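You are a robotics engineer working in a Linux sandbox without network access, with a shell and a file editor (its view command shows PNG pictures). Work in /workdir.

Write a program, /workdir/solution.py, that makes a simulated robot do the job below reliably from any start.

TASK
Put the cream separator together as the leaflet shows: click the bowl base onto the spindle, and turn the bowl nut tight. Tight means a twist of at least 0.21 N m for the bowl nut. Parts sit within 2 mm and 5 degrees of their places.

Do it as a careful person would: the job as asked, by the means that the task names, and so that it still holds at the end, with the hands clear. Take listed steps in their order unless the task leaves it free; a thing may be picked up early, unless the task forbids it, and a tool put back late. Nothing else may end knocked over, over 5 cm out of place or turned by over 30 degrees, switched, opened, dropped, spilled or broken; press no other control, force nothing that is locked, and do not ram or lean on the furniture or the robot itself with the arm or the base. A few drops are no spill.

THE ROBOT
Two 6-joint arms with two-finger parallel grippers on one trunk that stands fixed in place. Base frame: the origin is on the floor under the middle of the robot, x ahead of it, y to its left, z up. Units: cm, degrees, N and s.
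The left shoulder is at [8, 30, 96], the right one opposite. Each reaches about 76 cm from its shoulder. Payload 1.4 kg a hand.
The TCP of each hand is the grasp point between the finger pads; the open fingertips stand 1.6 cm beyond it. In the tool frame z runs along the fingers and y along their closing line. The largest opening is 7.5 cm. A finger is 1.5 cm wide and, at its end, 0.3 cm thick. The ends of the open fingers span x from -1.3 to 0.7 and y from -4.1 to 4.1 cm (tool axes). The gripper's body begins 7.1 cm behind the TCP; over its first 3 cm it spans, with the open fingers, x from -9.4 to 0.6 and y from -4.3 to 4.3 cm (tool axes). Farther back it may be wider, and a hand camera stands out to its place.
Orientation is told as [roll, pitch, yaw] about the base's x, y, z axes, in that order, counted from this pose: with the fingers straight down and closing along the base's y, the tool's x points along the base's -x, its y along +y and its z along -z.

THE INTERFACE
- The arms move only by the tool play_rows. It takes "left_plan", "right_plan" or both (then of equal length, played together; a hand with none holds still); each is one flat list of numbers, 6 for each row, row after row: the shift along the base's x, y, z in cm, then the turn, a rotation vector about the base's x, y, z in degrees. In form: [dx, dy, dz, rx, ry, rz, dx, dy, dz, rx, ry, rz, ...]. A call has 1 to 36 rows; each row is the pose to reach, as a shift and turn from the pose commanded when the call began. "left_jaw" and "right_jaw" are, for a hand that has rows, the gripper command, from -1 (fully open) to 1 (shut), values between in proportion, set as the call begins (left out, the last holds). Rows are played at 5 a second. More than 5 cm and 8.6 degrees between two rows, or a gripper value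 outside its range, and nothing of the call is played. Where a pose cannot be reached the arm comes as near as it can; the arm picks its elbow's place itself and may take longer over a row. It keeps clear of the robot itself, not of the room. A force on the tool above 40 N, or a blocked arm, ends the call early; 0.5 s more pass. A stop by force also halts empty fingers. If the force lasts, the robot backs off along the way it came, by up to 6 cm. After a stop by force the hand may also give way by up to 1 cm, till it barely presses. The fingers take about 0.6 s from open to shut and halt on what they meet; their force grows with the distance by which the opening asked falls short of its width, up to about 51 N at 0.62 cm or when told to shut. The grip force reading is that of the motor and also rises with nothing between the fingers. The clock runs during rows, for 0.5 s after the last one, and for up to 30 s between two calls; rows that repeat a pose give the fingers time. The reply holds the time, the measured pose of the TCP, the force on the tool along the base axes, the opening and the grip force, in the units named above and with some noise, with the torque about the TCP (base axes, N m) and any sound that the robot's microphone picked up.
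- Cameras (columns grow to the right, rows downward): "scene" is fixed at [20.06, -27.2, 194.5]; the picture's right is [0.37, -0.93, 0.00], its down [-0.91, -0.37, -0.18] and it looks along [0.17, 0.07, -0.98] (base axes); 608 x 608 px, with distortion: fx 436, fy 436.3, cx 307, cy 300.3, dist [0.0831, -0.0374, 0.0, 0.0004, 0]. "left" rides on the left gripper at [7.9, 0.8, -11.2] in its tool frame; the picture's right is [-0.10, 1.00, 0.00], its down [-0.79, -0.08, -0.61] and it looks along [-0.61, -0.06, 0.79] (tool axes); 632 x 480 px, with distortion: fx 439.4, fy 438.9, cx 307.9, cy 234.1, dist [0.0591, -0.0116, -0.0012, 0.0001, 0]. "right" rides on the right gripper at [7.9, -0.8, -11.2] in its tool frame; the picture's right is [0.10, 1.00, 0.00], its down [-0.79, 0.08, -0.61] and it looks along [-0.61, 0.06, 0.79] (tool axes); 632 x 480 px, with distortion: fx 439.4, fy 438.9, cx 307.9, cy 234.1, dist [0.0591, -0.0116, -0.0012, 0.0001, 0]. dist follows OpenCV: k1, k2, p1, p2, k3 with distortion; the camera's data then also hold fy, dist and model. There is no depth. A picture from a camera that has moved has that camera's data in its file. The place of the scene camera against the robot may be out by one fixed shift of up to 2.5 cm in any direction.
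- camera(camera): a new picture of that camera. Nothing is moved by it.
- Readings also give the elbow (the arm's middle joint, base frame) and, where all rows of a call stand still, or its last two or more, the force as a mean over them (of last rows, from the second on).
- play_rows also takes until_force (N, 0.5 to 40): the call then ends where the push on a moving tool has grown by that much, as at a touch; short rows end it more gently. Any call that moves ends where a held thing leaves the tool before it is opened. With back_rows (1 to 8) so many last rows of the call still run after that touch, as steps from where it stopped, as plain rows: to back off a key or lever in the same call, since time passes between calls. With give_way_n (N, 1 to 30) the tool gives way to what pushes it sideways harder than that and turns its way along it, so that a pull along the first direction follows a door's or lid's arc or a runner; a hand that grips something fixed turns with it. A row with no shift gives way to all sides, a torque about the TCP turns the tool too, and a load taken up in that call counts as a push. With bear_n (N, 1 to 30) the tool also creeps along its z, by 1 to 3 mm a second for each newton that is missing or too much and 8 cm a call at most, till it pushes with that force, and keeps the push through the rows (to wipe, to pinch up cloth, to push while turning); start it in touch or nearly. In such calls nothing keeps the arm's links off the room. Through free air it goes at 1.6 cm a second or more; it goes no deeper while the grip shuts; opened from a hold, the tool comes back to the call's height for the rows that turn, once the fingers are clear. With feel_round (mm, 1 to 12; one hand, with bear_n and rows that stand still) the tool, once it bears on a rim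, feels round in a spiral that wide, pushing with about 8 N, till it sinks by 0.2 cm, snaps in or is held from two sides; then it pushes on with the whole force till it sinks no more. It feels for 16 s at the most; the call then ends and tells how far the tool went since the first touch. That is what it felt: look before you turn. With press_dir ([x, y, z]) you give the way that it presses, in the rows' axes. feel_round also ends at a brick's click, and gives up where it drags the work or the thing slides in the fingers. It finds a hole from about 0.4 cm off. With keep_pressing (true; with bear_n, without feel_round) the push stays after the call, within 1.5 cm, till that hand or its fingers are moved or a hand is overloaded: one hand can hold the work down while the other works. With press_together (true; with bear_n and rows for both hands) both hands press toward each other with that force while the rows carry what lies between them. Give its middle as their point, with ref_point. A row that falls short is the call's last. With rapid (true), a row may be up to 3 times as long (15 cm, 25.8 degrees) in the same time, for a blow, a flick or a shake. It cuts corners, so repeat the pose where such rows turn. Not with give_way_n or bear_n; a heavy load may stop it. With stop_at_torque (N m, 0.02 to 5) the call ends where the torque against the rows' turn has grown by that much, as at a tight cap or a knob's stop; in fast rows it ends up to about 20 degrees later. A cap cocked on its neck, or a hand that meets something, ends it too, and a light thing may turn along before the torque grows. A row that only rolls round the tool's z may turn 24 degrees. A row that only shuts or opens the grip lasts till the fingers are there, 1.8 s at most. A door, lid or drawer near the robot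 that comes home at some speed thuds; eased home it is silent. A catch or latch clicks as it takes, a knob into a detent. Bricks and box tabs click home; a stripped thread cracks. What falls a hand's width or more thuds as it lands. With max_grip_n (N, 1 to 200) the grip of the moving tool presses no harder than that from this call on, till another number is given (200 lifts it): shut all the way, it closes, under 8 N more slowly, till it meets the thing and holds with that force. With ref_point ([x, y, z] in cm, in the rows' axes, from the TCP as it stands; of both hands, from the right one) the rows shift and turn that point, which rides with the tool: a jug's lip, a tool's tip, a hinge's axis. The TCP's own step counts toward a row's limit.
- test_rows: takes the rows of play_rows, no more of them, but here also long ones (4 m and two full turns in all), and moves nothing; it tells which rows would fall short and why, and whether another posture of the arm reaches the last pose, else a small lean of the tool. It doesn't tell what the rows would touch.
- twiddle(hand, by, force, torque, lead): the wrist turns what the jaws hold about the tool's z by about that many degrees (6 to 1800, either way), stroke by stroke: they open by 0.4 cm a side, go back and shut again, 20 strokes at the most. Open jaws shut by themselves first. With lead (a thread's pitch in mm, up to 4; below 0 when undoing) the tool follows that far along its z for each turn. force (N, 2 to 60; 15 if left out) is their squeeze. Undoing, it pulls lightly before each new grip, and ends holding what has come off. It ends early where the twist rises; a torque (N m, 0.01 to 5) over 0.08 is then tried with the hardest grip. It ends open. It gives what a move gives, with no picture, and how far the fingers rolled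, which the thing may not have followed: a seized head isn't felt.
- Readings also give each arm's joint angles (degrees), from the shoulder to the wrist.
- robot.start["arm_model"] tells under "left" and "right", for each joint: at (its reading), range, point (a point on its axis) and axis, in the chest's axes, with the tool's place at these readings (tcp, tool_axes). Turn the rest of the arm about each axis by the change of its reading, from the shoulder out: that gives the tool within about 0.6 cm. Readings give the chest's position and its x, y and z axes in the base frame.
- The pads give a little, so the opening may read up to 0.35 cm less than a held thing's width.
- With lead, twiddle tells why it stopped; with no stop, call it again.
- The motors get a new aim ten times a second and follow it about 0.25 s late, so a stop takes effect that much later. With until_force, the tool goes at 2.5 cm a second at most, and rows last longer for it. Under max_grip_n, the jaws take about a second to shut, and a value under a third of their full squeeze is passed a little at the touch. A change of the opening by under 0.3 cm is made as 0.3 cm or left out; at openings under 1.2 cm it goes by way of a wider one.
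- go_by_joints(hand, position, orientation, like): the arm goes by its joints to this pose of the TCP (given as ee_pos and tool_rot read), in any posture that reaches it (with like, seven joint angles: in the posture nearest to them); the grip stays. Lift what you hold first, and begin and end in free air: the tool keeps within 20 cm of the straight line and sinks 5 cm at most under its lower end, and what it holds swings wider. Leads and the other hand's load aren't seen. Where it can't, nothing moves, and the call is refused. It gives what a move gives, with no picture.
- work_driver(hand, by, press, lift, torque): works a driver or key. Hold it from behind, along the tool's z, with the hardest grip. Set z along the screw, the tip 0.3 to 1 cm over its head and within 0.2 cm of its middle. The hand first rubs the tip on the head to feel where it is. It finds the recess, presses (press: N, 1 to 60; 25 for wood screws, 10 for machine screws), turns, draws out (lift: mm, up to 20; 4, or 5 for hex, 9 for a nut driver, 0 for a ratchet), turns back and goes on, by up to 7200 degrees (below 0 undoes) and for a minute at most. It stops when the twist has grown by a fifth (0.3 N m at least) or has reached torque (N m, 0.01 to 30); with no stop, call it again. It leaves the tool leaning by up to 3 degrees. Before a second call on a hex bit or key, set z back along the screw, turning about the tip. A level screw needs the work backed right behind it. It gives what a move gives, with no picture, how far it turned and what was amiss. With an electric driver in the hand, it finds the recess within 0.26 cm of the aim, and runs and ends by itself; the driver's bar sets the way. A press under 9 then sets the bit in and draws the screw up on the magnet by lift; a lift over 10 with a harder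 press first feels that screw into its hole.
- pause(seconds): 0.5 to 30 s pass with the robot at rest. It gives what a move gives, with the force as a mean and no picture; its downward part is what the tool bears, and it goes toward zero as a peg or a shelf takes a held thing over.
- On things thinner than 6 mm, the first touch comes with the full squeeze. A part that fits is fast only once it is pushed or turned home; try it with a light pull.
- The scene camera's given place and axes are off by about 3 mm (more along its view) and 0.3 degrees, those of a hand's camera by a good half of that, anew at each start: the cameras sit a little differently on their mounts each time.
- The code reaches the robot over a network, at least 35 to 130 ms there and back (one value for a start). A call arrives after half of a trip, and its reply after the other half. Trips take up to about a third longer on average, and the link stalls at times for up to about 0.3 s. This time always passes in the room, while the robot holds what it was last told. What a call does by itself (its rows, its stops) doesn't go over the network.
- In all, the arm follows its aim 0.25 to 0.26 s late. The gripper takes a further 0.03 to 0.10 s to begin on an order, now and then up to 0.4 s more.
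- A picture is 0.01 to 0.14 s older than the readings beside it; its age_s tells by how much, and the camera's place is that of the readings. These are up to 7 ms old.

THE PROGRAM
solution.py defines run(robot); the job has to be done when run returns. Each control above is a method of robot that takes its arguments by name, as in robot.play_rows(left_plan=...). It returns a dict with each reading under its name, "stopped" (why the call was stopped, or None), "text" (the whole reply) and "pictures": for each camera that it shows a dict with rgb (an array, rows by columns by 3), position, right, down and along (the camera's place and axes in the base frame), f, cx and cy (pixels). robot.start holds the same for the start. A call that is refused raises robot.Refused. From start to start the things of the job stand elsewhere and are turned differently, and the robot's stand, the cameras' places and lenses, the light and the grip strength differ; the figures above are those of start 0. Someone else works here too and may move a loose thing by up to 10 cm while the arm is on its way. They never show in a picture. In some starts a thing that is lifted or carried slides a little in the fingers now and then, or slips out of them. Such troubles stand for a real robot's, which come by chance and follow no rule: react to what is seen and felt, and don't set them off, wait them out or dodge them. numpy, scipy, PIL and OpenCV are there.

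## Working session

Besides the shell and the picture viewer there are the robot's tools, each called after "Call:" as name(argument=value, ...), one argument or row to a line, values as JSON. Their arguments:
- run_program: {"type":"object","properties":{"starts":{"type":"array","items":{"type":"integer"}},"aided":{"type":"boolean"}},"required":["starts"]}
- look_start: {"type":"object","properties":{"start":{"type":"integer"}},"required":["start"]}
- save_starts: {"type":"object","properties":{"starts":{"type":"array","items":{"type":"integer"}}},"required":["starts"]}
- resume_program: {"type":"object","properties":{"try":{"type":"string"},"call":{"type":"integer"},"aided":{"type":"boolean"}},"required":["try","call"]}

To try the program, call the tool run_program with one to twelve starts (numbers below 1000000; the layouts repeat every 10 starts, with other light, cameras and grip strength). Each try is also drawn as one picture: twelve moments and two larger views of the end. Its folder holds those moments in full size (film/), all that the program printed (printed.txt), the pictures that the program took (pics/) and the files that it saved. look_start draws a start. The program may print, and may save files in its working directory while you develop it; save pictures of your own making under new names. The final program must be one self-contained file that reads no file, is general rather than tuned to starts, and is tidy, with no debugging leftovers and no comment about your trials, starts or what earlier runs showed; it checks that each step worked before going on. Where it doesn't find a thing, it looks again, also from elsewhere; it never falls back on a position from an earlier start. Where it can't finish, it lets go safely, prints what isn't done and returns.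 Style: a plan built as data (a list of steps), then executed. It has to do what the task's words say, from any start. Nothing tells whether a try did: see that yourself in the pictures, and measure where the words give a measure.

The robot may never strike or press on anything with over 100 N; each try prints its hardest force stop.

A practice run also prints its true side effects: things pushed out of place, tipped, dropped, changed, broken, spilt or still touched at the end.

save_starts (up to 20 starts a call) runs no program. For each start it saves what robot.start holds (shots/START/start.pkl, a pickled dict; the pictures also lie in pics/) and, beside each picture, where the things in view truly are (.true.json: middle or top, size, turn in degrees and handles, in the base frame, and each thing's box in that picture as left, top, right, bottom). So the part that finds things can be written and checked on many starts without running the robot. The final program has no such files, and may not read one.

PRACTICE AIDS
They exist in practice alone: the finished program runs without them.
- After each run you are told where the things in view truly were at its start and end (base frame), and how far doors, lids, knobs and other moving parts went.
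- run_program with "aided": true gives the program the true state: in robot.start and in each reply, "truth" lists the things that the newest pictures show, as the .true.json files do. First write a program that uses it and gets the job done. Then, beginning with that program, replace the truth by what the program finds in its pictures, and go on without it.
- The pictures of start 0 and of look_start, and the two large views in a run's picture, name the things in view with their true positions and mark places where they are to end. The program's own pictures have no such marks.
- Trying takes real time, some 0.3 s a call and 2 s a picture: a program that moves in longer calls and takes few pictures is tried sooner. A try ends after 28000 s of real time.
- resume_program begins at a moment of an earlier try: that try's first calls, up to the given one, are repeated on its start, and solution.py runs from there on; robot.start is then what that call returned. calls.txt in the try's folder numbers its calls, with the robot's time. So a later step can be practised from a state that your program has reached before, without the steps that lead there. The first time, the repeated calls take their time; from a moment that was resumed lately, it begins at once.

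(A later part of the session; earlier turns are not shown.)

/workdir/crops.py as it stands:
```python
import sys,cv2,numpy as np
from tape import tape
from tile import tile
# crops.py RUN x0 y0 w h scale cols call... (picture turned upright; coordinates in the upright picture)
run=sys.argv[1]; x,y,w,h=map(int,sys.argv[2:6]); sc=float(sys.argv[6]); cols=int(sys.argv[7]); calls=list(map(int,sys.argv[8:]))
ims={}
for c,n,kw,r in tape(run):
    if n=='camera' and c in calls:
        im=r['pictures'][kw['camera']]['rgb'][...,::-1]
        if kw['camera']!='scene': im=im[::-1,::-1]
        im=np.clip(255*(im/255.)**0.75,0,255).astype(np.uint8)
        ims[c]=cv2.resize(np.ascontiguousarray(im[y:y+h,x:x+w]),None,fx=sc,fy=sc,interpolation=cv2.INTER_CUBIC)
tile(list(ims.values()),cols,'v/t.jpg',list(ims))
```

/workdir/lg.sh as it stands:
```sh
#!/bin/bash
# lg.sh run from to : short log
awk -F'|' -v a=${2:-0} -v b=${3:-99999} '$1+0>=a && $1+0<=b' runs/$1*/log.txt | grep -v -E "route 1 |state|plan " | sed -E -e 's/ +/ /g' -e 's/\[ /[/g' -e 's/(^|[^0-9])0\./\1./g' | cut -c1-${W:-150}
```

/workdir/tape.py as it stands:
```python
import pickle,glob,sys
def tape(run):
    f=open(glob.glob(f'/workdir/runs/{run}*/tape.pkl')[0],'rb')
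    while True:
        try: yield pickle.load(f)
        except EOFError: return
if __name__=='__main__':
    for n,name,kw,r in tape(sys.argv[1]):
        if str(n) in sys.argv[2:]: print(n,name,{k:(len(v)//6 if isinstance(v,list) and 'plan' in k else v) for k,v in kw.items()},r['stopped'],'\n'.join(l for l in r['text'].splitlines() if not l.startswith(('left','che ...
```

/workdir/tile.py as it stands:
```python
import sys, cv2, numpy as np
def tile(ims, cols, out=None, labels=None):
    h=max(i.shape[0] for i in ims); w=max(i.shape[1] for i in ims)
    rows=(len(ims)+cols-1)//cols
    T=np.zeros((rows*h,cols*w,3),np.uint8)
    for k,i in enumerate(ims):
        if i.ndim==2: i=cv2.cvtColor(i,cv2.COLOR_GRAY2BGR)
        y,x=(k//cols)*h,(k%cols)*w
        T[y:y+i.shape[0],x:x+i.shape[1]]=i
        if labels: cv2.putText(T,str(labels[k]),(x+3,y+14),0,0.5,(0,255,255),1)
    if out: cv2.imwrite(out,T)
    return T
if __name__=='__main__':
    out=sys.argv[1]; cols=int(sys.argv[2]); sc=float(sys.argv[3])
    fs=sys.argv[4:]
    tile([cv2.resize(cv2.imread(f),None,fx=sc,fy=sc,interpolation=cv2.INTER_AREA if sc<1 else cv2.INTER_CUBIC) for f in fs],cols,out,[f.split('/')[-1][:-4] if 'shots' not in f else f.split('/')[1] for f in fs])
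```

```bash
cd /workdir; cat > nut.sh <<'EOF'
W=250 ./lg.sh $1 | grep -E " stroke | nut -?[.0-9]" | sed -E 's/lag.*//; s/^[0-9]+\|p[0-9]+ //' | awk '/^stroke/{printf " | f%d %s", $3,$8; if($5>-45)printf "(sw%d o%s)",$5,$(NF-1)} /^nut/{printf " h%s",$2}'; echo
EOF
for s in 53 55 56 57 52; do echo "== $s"; sh nut.sh 023_start$s; done; W=200 ./lg.sh 023_start50 350 420 | grep -v -E "settle|trim|route"|cut -c1-170
```

```text
== 53
 | f8 .1 | f8 .1 | f8 .06 h.76 | f8 .03 | f8 .07 | f8 .06 h.64 | f8 .03 | f8 .08 | f8 .05 h.52 | f8 .04 | f8 .04 | f8 .07 h.39 | f8 .1 | f8 .08 | f8 -.02 h.28 | f8 -.01 | f8 .02 | f8 .08 h.13 | f8 .1 h.09 | f8 .07 h.05 | f8 .09 h.02 | f8 .12 h.03 | f10 .09 h.02 | f12 .19 h-.0 | f15 .19 h.01 | f19 .17 h.03 | f24 .21 h.01 | f24 .13 h.02 | f30 .29 h.01 | f38 .4 h.01
== 55
 | f8 .08 | f8 .07 | f8 .07 h.79 | f8 .09 | f8 .11 | f8 .05 h.68 | f8 .09 | f8 .06 | f8 .05 h.56 | f8 .06 | f8 .09 | f8 .07 h.44 | f8 .08 | f8 .08 | f8 .1 h.31 | f8 .08 | f8 .05 | f8 .11 h.19 | f8 .05 h.15 | f8 .07 h.11 | f8 .05 h.07 | f8 .03 h.06 | f10 .15 h.03 | f10 .07 h.03 | f12 -.01 h.04 | f15 .01(sw-19 o1.71) h-.08 | f15 -.05 h-.0 | f19 .12 h-.0 | f24 .35 h.01 | f30 .24 h.01 | f38 .11 h.02 | f40 .14 h.02 | f40 -.0(sw-16 o.0) h-.1 | f40 .15 h.02 | f40 .17 h.0 | f40 .02(sw-13 o.0) h-.07 | f40 .16 h.01 | f40 .18 h.02 | f40 -.03(sw-10 o.0) h.01 | f40 .26 h.01 | f40 .01(sw-28 o.0) h.02 | f40 .07 h.02 | f40 .08 h.02 | f40 .29 h.01 | f40 .12 h.02 | f40 .24 h.02 | f40 -.02(sw-23 o.0) h-.08 | f40 .26 h.01 | f40 .01(sw-18 o.0) h.01 | f40 .18 h.01 | f40 .36 h-.0 | f40 .24 h-.01 | f40 .35 h.01 | f40 .09 h-.01 | f40 .3 h.0 | f40 .13 h-.0 | f40 .2 h.01 | f40 .15 h-.0 | f40 .05 h.01 | f40 .04 h.01 | f8 .16 h-.0 | f10 .23 h-.0 | f12 .19 h-.0 | f15 .27 h.01 | f19 .24 h.0 | f24 .22 h-.0 | f30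 .28 h-.0 | f38 .31 h-.01 | f40 .29 h.0 | f40 .33 h-.01 | f40 .33 h-.01 | f40 .26 h.01 | f40 .45 h-.02
== 56
 | f8 .08 | f8 .03 | f8 .07 h.77 | f8 -.02 | f8 .0 | f8 .12 h.64 | f8 .09 | f8 .05 | f8 .09 h.53 | f8 .03 | f8 .12 | f8 .08 h.4 | f8 .04 | f8 .08 | f8 .08 h.28 | f8 .07 | f8 .06 | f8 .07 h.16 | f8 .05 h.12 | f8 -.01 h.08 | f8 .09 h.04 | f8 .09 h.01 | f8 .15 h.02 | f10 .07 h.03 | f12 .08 h.02 | f15 .16 h.02 | f19 .17 h.03 | f24 .16 h.02 | f30 .28 h.01 | f38 .24 h.0 | f40 .27 h.03 | f40 .32 h.0 | f40 .32 h.01 | f40 .34 h.02 | f40 .25 h.03 | f40 .46 h.02
== 57
 | f8 .04 | f8 .0 | f8 .04 h.78 | f8 .07 | f8 .05 | f8 .06 h.67 | f8 .06 | f8 .09 | f8 .05 h.56 | f8 .07 | f8 .06 | f8 .03 h.42 | f8 .09 | f8 .02 | f8 .08 h.3 | f8 .02 | f8 .07 | f8 .07 h.17 | f8 .06 h.14 | f8 .04 h.1 | f8 .06 h.07 | f8 .05 h.04 | f8 .1 h.05 | f10 -.0 h.05 | f12 .11 h.03 | f15 .01 h.03 | f19 .13 h.04 | f24 .13 h.04 | f30 .09 h.04 | f38 .17 h.03 | f40 .12 h.03 | f40 .03 h.03 | f40 .23 h.02 | f40 .14 h.06 | f40 .21 h.04 | f40 .21 h.04 | f40 .24 h.03 | f40 .2 h.04 | f40 .15 h.05 | f40 .24 h.03 | f40 .2 h.03 | f40 .24 h.03 | f40 .21 h.03 | f40 .25 h.02 | f40 .05 h.05 | f40 .09 h.04 | f40 .12 h.04 | f40 .25 h.03 | f40 .38 h.03 | f40 .48 h.02
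== 52
 | f8 .05 | f8 .06 | f8 .02 h.76 | f8 .06 | f8 .03 | f8 .06 h.64 | f8 .11 | f8 .07 | f8 .0 h.53 | f8 .03 | f8 .01 | f8 .03 h.4 | f8 .06 | f8 .07 | f8 .08 h.28 | f8 .09 | f8 .09 | f8 .06 h.14 | f8 .01 h.1 | f8 .05 h.07 | f8 .05 h.05 | f10 .12 h.03 | f12 .14 h.02 | f15 .12 h.05 | f19 .26 h.01 | f19 .12 h.02 | f24 .33 h.02 | f30 .22 h.01 | f38 .06 h.03 | f40 .08 h.02 | f40 .28 h.02 | f40 .04 h.02 | f40 .03 h.03 | f40 .1 h.02 | f40 .23 h.01 | f40 .02(sw-15 o.0) h.02 | f40 .16 h.02
350|p94 nudged milk float [.14 -.08 . -. . . ] .41 .8
350|p95 look right jump [.03 .04 -.06 -.03 .04 .05] floa79
350|p95 load .99 moved [-.01 -.01 -.05 -.06 -.15 .06] tilt 1.16 opening 3.07
353|p96 look right jump [.01 -.03 .01 .02 .04 -.02] base81 crea68 skim13 hood86
353|p96 load .96 moved [.05 . -.06 -.03 .4 .02] tilt 1.1 opening 3.07
353|p96 aim 0 .25
357|p97 look right jump [.02 .06 . .01 .01 .1 ] base90 crea66 hood85
357|p97 load .97 moved [.02 -.01 -.04 -.01 .1 .01] tilt .39 opening 3.07
357|p97 aim 1 .14
362|p98 look right jump [-. .03 -.01 -. .01 .03] base96 crea68 hood85
362|p98 load .94 moved [.02 -. -.03 . -.09 -.01] tilt .3 opening 3.07
362|p98 aim 2 .08
364|p99 look right jump [-. -.03 .01 -.06 .03 .03] base81 crea70 skim57 hood89
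364|p99 load .9 moved [. -. -.01 -.03 .07 .02] tilt .35 opening 3.07
364|p99 brink [.03 -.05 .11]
366|p100 look right jump [.01 -.1 . -.03 -. -.11] base60 crea68 skim50 hood82
366|p100 load .93 moved [-.01 . .01 -.01 -.02 .01] tilt .19 opening 3.07
366|p100 lowered [.01 -.04 1.52] .19 [-1.1, .4, -.7]
369|p100 HEARD ['heard: thud']
371|p101 look right jump [.01 .02 -.02 .04 .03 .1 ] nut9 floa82 crea64 stop83 hold94 cham69 hood94
371|p101 left [. . .77] .32 [.37 .5 -.65 -6.79 5.45 -.03]
373|p102 look right jump [-.01 -.02 -.01 -.01 .04 -.03] nut13 floa74 crea70 stop92 hold95 cham70
373|p102 left [. . .77] .24 [-. .02 -.14 .03 -7.98 -.03]
375|p103 look right jump [-.02 -.03 -. -. .03 -.07] floa72 crea58 stop90 hold95 cham66
375|p103 left [. . .77] .17 [.29 .13 2.48 6.29 2.42 -.03]
376|p103 TROUBLE the bowl nut is not to be seen where it was put
376|p103 FIND bowl nut [49.21 -32.54 74. ] True
378|p104 look right jump [.02 .03 -.01 .01 .03 .03] guar95 seal85 peg38 base72 crea60 skim70 hood87 unit59
378|p104 spot bowl nut [49.21 -32.53 91.47] [45.39 -20.66 74. ] .76
379|p105 look right jump [-.01 . -. -.01 .03 -.01] guar96 seal85 nut75 peg47 base79 crea60 skim71 hood90 unit61
379|p105 LEG bowl nut right 30 0 swing -3.32 3.5 to [49.2 -32.53 90.7 ]
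384|p106 look right jump [. .13 .01 .03 .05 .12] nut78 peg22 peg60 tank57 skim64 unit54
384|p106 aim 0 .22
387|p107 look right jump [.03 -.05 -. -.01 .01 -.08] nut75 peg21 peg57 tank60 skim71 unit58
387|p107 aim 1 .04
390|p107 shut [-.05 .03 -.21] 3.06 46.8
392|p108 look right jump [-.01 .04 -.03 -.03 .03 .05] peg24 peg63 tank60 skim68 unit65
392|p108 load .74 moved [.02 -.01 -.04 .05 -.12 -.02] tilt .51 opening 3.06
395|p109 look right jump [.01 -.08 .02 .02 .01 -.07] base89 crea67 skim66 hood85
395|p109 load .69 moved [.03 -. -.03 .02 .51 -.01] tilt .85 opening 3.04
395|p109 aim 0 .15
402|p110 look right jump [-. .04 -.01 -.02 .01 .03] base86 crea71 skim62 hood84
402|p110 load .66 moved [.05 -.01 .01 .02 2.3 -.02] tilt 2.26 opening 3.04
402|p110 aim 1 .08
404|p111 look right jump [-. -.07 -.01 .01 .03 -.08] crea70 skim60 hood86
404|p111 load .64 moved [. -. .02 -.03 .35 .02] tilt .53 opening 3.04
404|p111 brink [.08 -.05 .13]
407|p112 look right jump [.02 .06 .01 -. -.02 .05] crea68 skim58 hood83
407|p112 load .63 moved [-.01 -. .02 .02 -. -.01] tilt .11 opening 3.04
407|p112 lowered [. -.05 1.47] .11 [-.2, .5, .5]
412|p113 look right jump [.02 -.03 -.01 .06 -. .01] guar93 nut57 base71 floa82 crea67 stop88 hold91 cham73 hood77
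412|p113 left [-. .01 .06] .74 [-.04 .02 .05 .42 1.05 -. ]
416|p114 look right jump [.01 -.09 .02 .01 .02 -.06] nut66 base86 crea70 hood85
416|p114 aim 0 .14
420|p115 look right jump [.01 .11 .01 .02 -. .13] nut73 base81 crea71 hood77
420|p115 aim 1 .08
```

```bash
cd /workdir; python3 - <<'EOF'
from tape import tape
import numpy as np
for c,n,kw,r in tape('023_start50'):
    if 366<c<371 and n=='play_rows': print(c,len(kw['right_plan'])//6,{k:v for k,v in kw.items() if 'plan' not in k},np.round(kw['right_plan'][-6:],1),r['right_ee_pos'],r['right_gripper_width'],r['right_ft_force'],r['right_torque'],r['stopped'])
EOF
W=250 ./lg.sh 023_start57 | grep -E " nut -?[.0-9]" | tail -12 | cut -d'|' -f1 | tr '\n' ' '; python3 crops.py 023_start50 216 220 200 160 2.4 3 362 366 371 392 407 420; cp v/t.jpg v/t1.jpg
```

```text
367 3 {} [-0.   0.  -0.8  0.   0.2 -0. ] [48.57, -32.93, 92.97] 3.07 [1.1, -1.4, 1.4] [0.03, 0.01, 0.03] None
368 14 {'stop_at_torque': 0.3} [ -0.1   0.7   0.7  -2.1  -2.2 -49.5] [47.93, -32.63, 93.4] 3.07 [-3.0, 0.5, -1.2] [0.0, 0.03, -0.02] None
369 4 {'max_grip_n': 200, 'right_jaw': -0.22133333333333338} [0. 0. 0. 0. 0. 0.] [47.96, -32.52, 93.41] 4.58 [-1.8, -1.0, -0.3] [-0.02, 0.02, 0.02] None
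370 8 {} [-0.2 -0.3  4.4  0.5 -1.9 -0. ] [48.02, -32.59, 96.6] 4.58 [-0.1, 0.6, -1.1] [0.02, -0.02, -0.01] None
600 605 610 615 620 625 630 635 640 645 650 655 
```

View /workdir/v/t1.jpg

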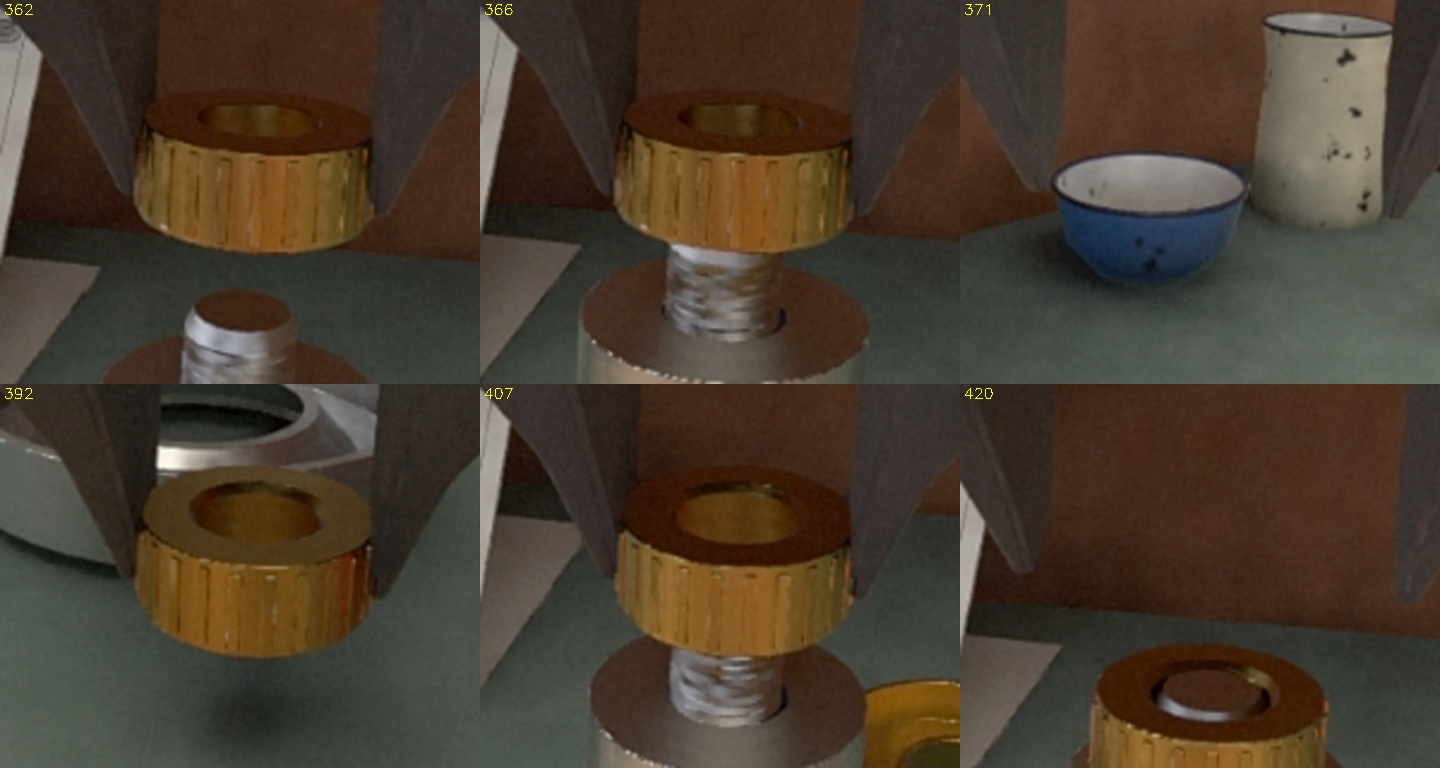

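```bash
cd /workdir; python3 crops.py 023_start57 216 220 200 160 1.8 4 610 615 620 630 635 640 650 655; python3 - <<'EOF'
from tape import tape
import numpy as np
for c,n,kw,r in tape('023_start57'):
    if 596<c<656 and n=='play_rows' and 'stop_at_torque' in kw or c in(653,): print(c,r['right_ee_pos'],r['right_tool_rot'],r['right_gripper_width'],r['right_gripper_force'],r['right_ft_force'],r['right_torque'])
print(r['text'][:0])
EOF
```

```text
599 [58.06, -12.34, 92.67] [0.7, -40.7, -33.3] 3.1 33.0 [1.6, -0.3, 0.3] [0.18, -0.06, 0.15]
604 [58.02, -12.31, 92.64] [0.9, -40.6, -33.0] 3.1 33.5 [-0.7, -1.5, 0.0] [0.06, 0.03, 0.23]
609 [57.98, -12.33, 92.67] [1.0, -40.5, -33.2] 3.1 33.8 [-1.3, -2.9, -0.6] [0.05, -0.01, 0.18]
614 [58.01, -12.34, 92.59] [1.0, -40.5, -33.1] 3.1 33.7 [-3.7, -3.0, -0.1] [0.06, -0.07, 0.21]
619 [58.03, -12.35, 92.7] [0.9, -40.6, -33.4] 3.1 34.2 [-4.2, -3.9, 0.4] [0.15, -0.07, 0.18]
624 [57.74, -12.23, 92.53] [0.1, -40.1, -32.1] 3.11 34.5 [-3.4, -2.4, 0.0] [0.06, 0.0, 0.21]
629 [57.42, -12.02, 92.61] [0.1, -39.8, -32.1] 3.08 31.9 [0.5, 1.0, -0.8] [-0.07, 0.11, 0.07]
634 [58.12, -12.36, 92.63] [0.7, -40.5, -33.4] 3.1 34.1 [2.6, 1.4, 2.8] [0.18, 0.06, 0.1]
639 [58.05, -12.38, 92.64] [0.8, -40.6, -33.3] 3.1 34.3 [0.5, -0.9, 0.1] [0.12, -0.1, 0.12]
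644 [58.02, -12.31, 92.66] [1.0, -40.6, -33.0] 3.1 33.8 [-3.1, -2.2, 0.7] [0.16, 0.03, 0.23]
649 [58.12, -12.37, 92.53] [0.3, -40.5, -32.0] 3.04 32.0 [-2.3, -2.8, -1.7] [0.15, -0.06, 0.36]
653 [58.28, -13.72, 92.62] [0.5, -40.4, 66.2] 3.04 33.7 [-4.0, 0.6, -0.2] [-0.03, -0.03, -0.02]
654 [57.77, -12.19, 92.55] [-0.2, -40.3, -31.3] 3.04 32.4 [-4.5, -2.5, -0.4] [0.18, -0.17, 0.43]
```

View /workdir/v/t.jpg

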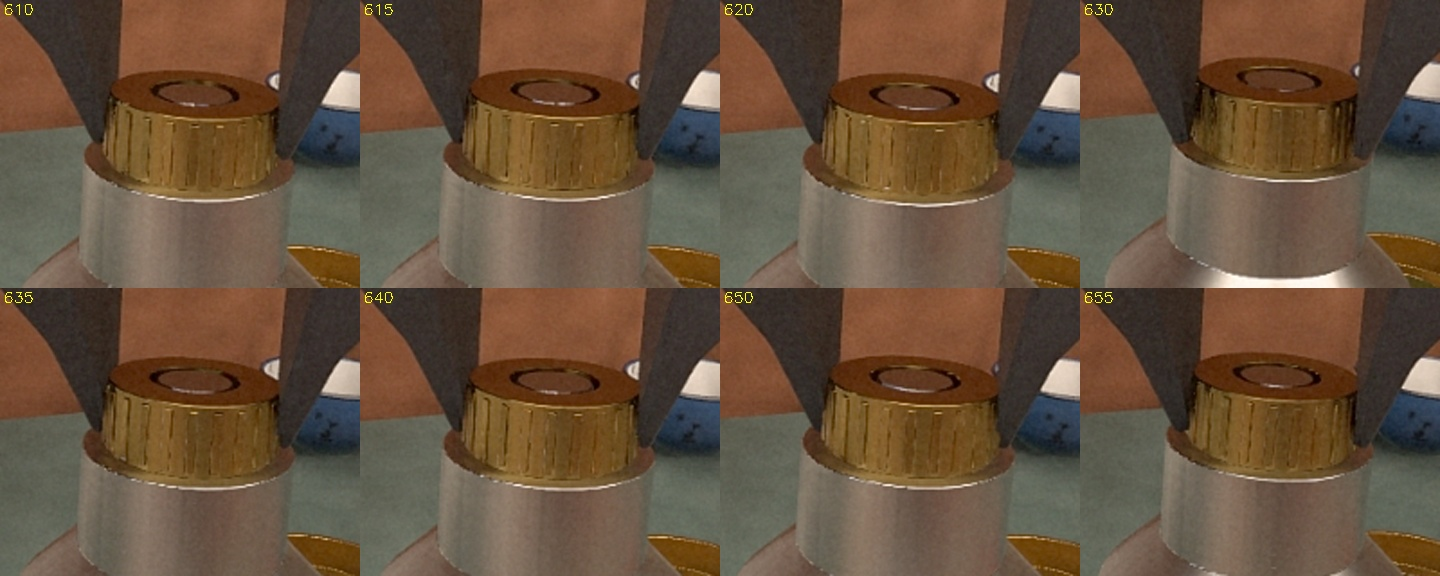

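```bash
cd /workdir; cat > late.sh <<'EOF'
# late.sh run fromcall tocall
W=140 ./lg.sh $1 $2 $3 | grep -E "LEG|lowered|p[0-9]+ left |STOP|SHORT|TROUBLE|HEARD|DRAW|shut" | sed -E 's/\|p[0-9]+//; s/ swing.* to \[/ to [/; s/(lowered \[[^]]*\] [-.0-9]*).*/\1/'
EOF
for s in 53 55; do echo == $s; grep "drive unit \[" runs/023_start$s/log.txt | head -1; f=$(grep "LEG bowl guard" runs/023_start$s/log.txt | head -1 | cut -d'|' -f1); sh late.sh 023_start$s $f 1050; done
```

```text
== 53
24|p11 drive unit [ 58.59 -13.61  73.99] -0.14 True
549 LEG bowl guard right 40 1 to [58.72 -13.55 81.8 ]
556 shut [.04 -.02 -.09] .35 49.7
570 lowered [.19 -.04 .04] .45
573 left [.04 -.03 .05] .99 [.02 -.03 .06 -.01 .12 .01]
573 LEG skim spout right 45 1 to [58.77 -13.58 86.73]
583 shut [.15 -.22 -.09] .32 50.0
596 lowered [-.03 -.24 .13] .4
599 left [.03 -.04 .01] .59 [.03 -.13 .14 .49 .32 .23]
599 DRAW [77.39 -28.24 73.99] [-7.99 .32 . ] right 50
611 LEG cream spout right 50 1 to [58.82 -13.61 88.69]
619 shut [.05 -.04 -.12] .35 49.5
633 lowered [-.06 .02 .08] .49
636 left [. .02 .05] .78 [-.04 .06 .13 -.07 .55 -.56]
636 LEG float chamber right 40 0 to [58.84 -13.55 90.63]
650 shut [.02 .09 -.14] 6.23 46.7
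662 lowered [.18 .01 .09] .22
665 left [.04 .01 .01] .71 [.02 -.04 .07 -.03 -.31 .02]
665 LEG milk float right 35 0 to [58.92 -13.55 92.58]
677 shut [.04 -.18 -.04] 1.29 21.6
684 lowered [.1 -.09 .16] 2.09
687 left [.05 .02 .07] .8 [.07 -.03 .13 .52 -.65 .03]
687 LEG milk tank left 40 -1 to [42.18 -12. 74. ]
695 shut [-.03 .19 -.21] .45 50.2
706 lowered [.26 .07 .04] .44
708 LEG milk tank right 40 1 to [58.95 -13.54 94.54]
717 shut [-.23 .12 -.31] .45 50.4
729 lowered [.43 -.05 .75] 1.64
739 lowered [.31 -.05 .76] 1.53
745 lowered [.61 -.02 .77] 1.69
751 lowered [.52 -.04 .77] 1.69
757 lowered [.46 -.09 .76] 1.7
758 TROUBLE the milk tank does not go down to its place
765 lowered [.42 .11 .12] .64
767 LEG milk tank right 40 1 to [58.96 -13.57 94.54]
778 shut [-.06 .16 -.19] .42 50.0
790 lowered [.42 -.01 .78] 1.5
796 lowered [.39 .08 .76] 1.53
802 lowered [.39 .02 .76] 1.54
808 lowered [.48 -. .77] 1.64
814 lowered [.5 -.01 .76] 1.72
815 TROUBLE the milk tank does not go down to its place
821 lowered [.71 -.01 .13] 1.05
823 LEG milk tank right 40 1 to [58.97 -13.57 94.54]
829 TROUBLE the milk tank is not where it was
== 55
24|p11 drive unit [ 58.02 -13.56  73.99] -0.44 True
758 LEG bowl guard right 40 1 to [58.2 -13.56 81.8 ]
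765 shut [-. .03 -.16] .31 55.1
787 lowered [.11 .08 .06] .75
790 left [-.02 .06 .02] .96 [-.02 .06 .02 -.16 .1 . ]
790 LEG skim spout right 40 -1 to [58.17 -13.51 86.73]
802 shut [.1 .12 -.22] .31 55.5
816 lowered [.07 -.03 .09] .17
819 left [-.01 -.05 .03] .74 [.07 -. .09 -.23 .11 .14]
819 DRAW [76.07 -22.33 74.02] [-7.79 -1.83 . ] right 45
835 LEG cream spout right 45 1 to [58.16 -13.56 88.69]
846 shut [.09 .19 -.17] .28 54.9
863 lowered [.1 -.01 .19] .91
866 left [.01 .02 .05] .8 [.04 .02 .18 .16 .51 -.18]
866 LEG float chamber right 40 0 to [58.17 -13.52 90.63]
874 shut [.08 .01 -.01] 6.2 51.9
887 lowered [.24 .04 .01] .29
890 left [.07 -.01 .02] .69 [.07 -.02 .15 -.08 .34 .01]
890 LEG milk float right 35 0 to [58.3 -13.54 92.58]
903 shut [.23 -.09 -.07] 1.3 26.0
916 lowered [.15 -.08 .12] 2.58
919 left [.08 -.07 .08] .89 [.1 -.1 .1 .69 -.68 .02]
919 LEG milk tank left 40 -1 to [41.55 -18. 74. ]
938 shut [-.01 .19 -.18] .53 6.4
948 lowered [-.12 -.21 .14] .18
950 LEG milk tank right 40 1 to [58.32 -13.51 94.54]
962 shut [-.04 .08 -.17] .53 7.1
976 lowered [-. -.08 .26] .29
979 left [.05 .03 .05] .79 [-. .06 .1 -.08 .52 -.04]
979 LEG tank stopper right 55 0 to [58.39 -13.5 95.48]
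993 shut [.15 -.06 .18] 2.08 52.2
1003 lowered [.07 .07 1.06] 1.25
1015 lowered [.15 .02 1.11] 1.14
1024 lowered [.14 .02 1.11] 1.24
1035 lowered [.19 -.05 1.11] 1.44
1043 lowered [.14 -.04 1.12] 1.31
1044 TROUBLE the tank stopper does not go down to its place
```

```bash
cd /workdir; W=150 ./lg.sh 023_start53 717 740 | grep -v -E "settle|route"; W=150 ./lg.sh 023_start55 993 1016 | grep -v -E "settle|route"; python3 crops.py 023_start55 0 0 632 480 0.75 3 972 976 979 1001 1003 1005 1007 1008 1009 1010 1011 1012 1013
```

```text
717|p179 shut [-.23 .12 -.31] .45 50.4
719|p180 look right jump [-.02 .02 -.05 -.06 .04 .05] peg55 peg56 peg59 peg47 peg65 peg69 peg64 skim50
719|p180 load .88 moved [.1 -.12 -.33 1.81 .48 -.67] tilt 2.57 opening .45
723|p181 look right jump [-.02 -.05 -.05 -. .02 -.05] cham59
723|p181 load .9 moved [.05 . -.08 .19 -.03 .19] tilt .61 opening .45
723|p181 aim 0 .42
727|p182 look right jump [-.01 -. -.01 -. .01 -. ] cham68
727|p182 load .9 moved [.02 . -.02 -. . .11] tilt .13 opening .45
727|p182 aim 1 .03
729|p183 look right jump [-.02 .02 -.01 -. .01 .02] cham73
729|p183 load .89 moved [-.01 -. .01 -.01 -.04 -.05] tilt 1.64 opening .45
729|p183 lowered [.43 -.05 .75] 1.64 [1.6, -.5, 1.0]
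733|p184 look right jump [-.02 .01 -.02 -.01 .02 .01] cham78
733|p184 load .89 moved [.01 . -.01 -.01 -. .07] tilt .24 opening .45
733|p184 aim 0 .13
737|p185 look right jump [.01 -.04 -.01 -.01 .01 -.04] cham68
737|p185 load .89 moved [.01 .01 -. -.02 .02 .04] tilt .15 opening .45
737|p185 aim 1 .08
739|p186 look right jump [-.02 .03 -.01 -. .01 .03] cham85
739|p186 load .89 moved [-.01 -.01 . .04 -.01 -.05] tilt 1.53 opening .45
739|p186 lowered [.31 -.05 .76] 1.53 [2.6, 1.1, -.5]
993|p230 shut [.15 -.06 .18] 2.08 52.2
995|p230 picture not matched 
995|p231 look right jump [. . . . . .] 
995|p231 load .93 moved [-.04 .03 .05 -.23 -.87 .28] tilt .44 opening 2.11
998|p232 look right jump [-. -.03 -.03 -.02 -. -.02] tank68
998|p232 load .95 moved [.01 .01 -.01 -.05 -.07 .06] tilt .2 opening 2.11
998|p232 aim 0 .15
1001|p233 look right jump [-.01 .01 -.02 -.01 -.01 .01] tank66
1001|p233 load .95 moved [-. . -. -.02 -.06 .01] tilt .1 opening 2.11
1001|p233 aim 1 .04
1003|p234 look right jump [-.01 -.01 -.01 -. -.07 -. ] tank54
1003|p234 load .91 moved [. .01 -.01 -.06 .06 .07] tilt 1.25 opening 2.11
1003|p234 lowered [.07 .07 1.06] 1.25 [-.2, .1, 3.5]
1009|p234 picture not matched tank2
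1009|p235 look right jump [. . . . . .] 
1009|p235 load .84 moved [-. . . -.02 -.02 .02] tilt .64 opening 2.11
1009|p235 aim 0 .28
1013|p235 picture not matched tank8
1013|p236 look right jump [. . . . . .] 
1013|p236 load .84 moved [-. . .01 -.02 -.06 .02] tilt .12 opening 2.11
1013|p236 aim 1 .06
1015|p237 look right jump [.02 .03 -.01 -.07 .09 .02] tank55
1015|p237 load .89 moved [.01 . -.01 -.01 .06 .01] tilt 1.14 opening 2.11
1015|p237 lowered [.15 .02 1.11] 1.14 [.3, .1, 2.0]
```

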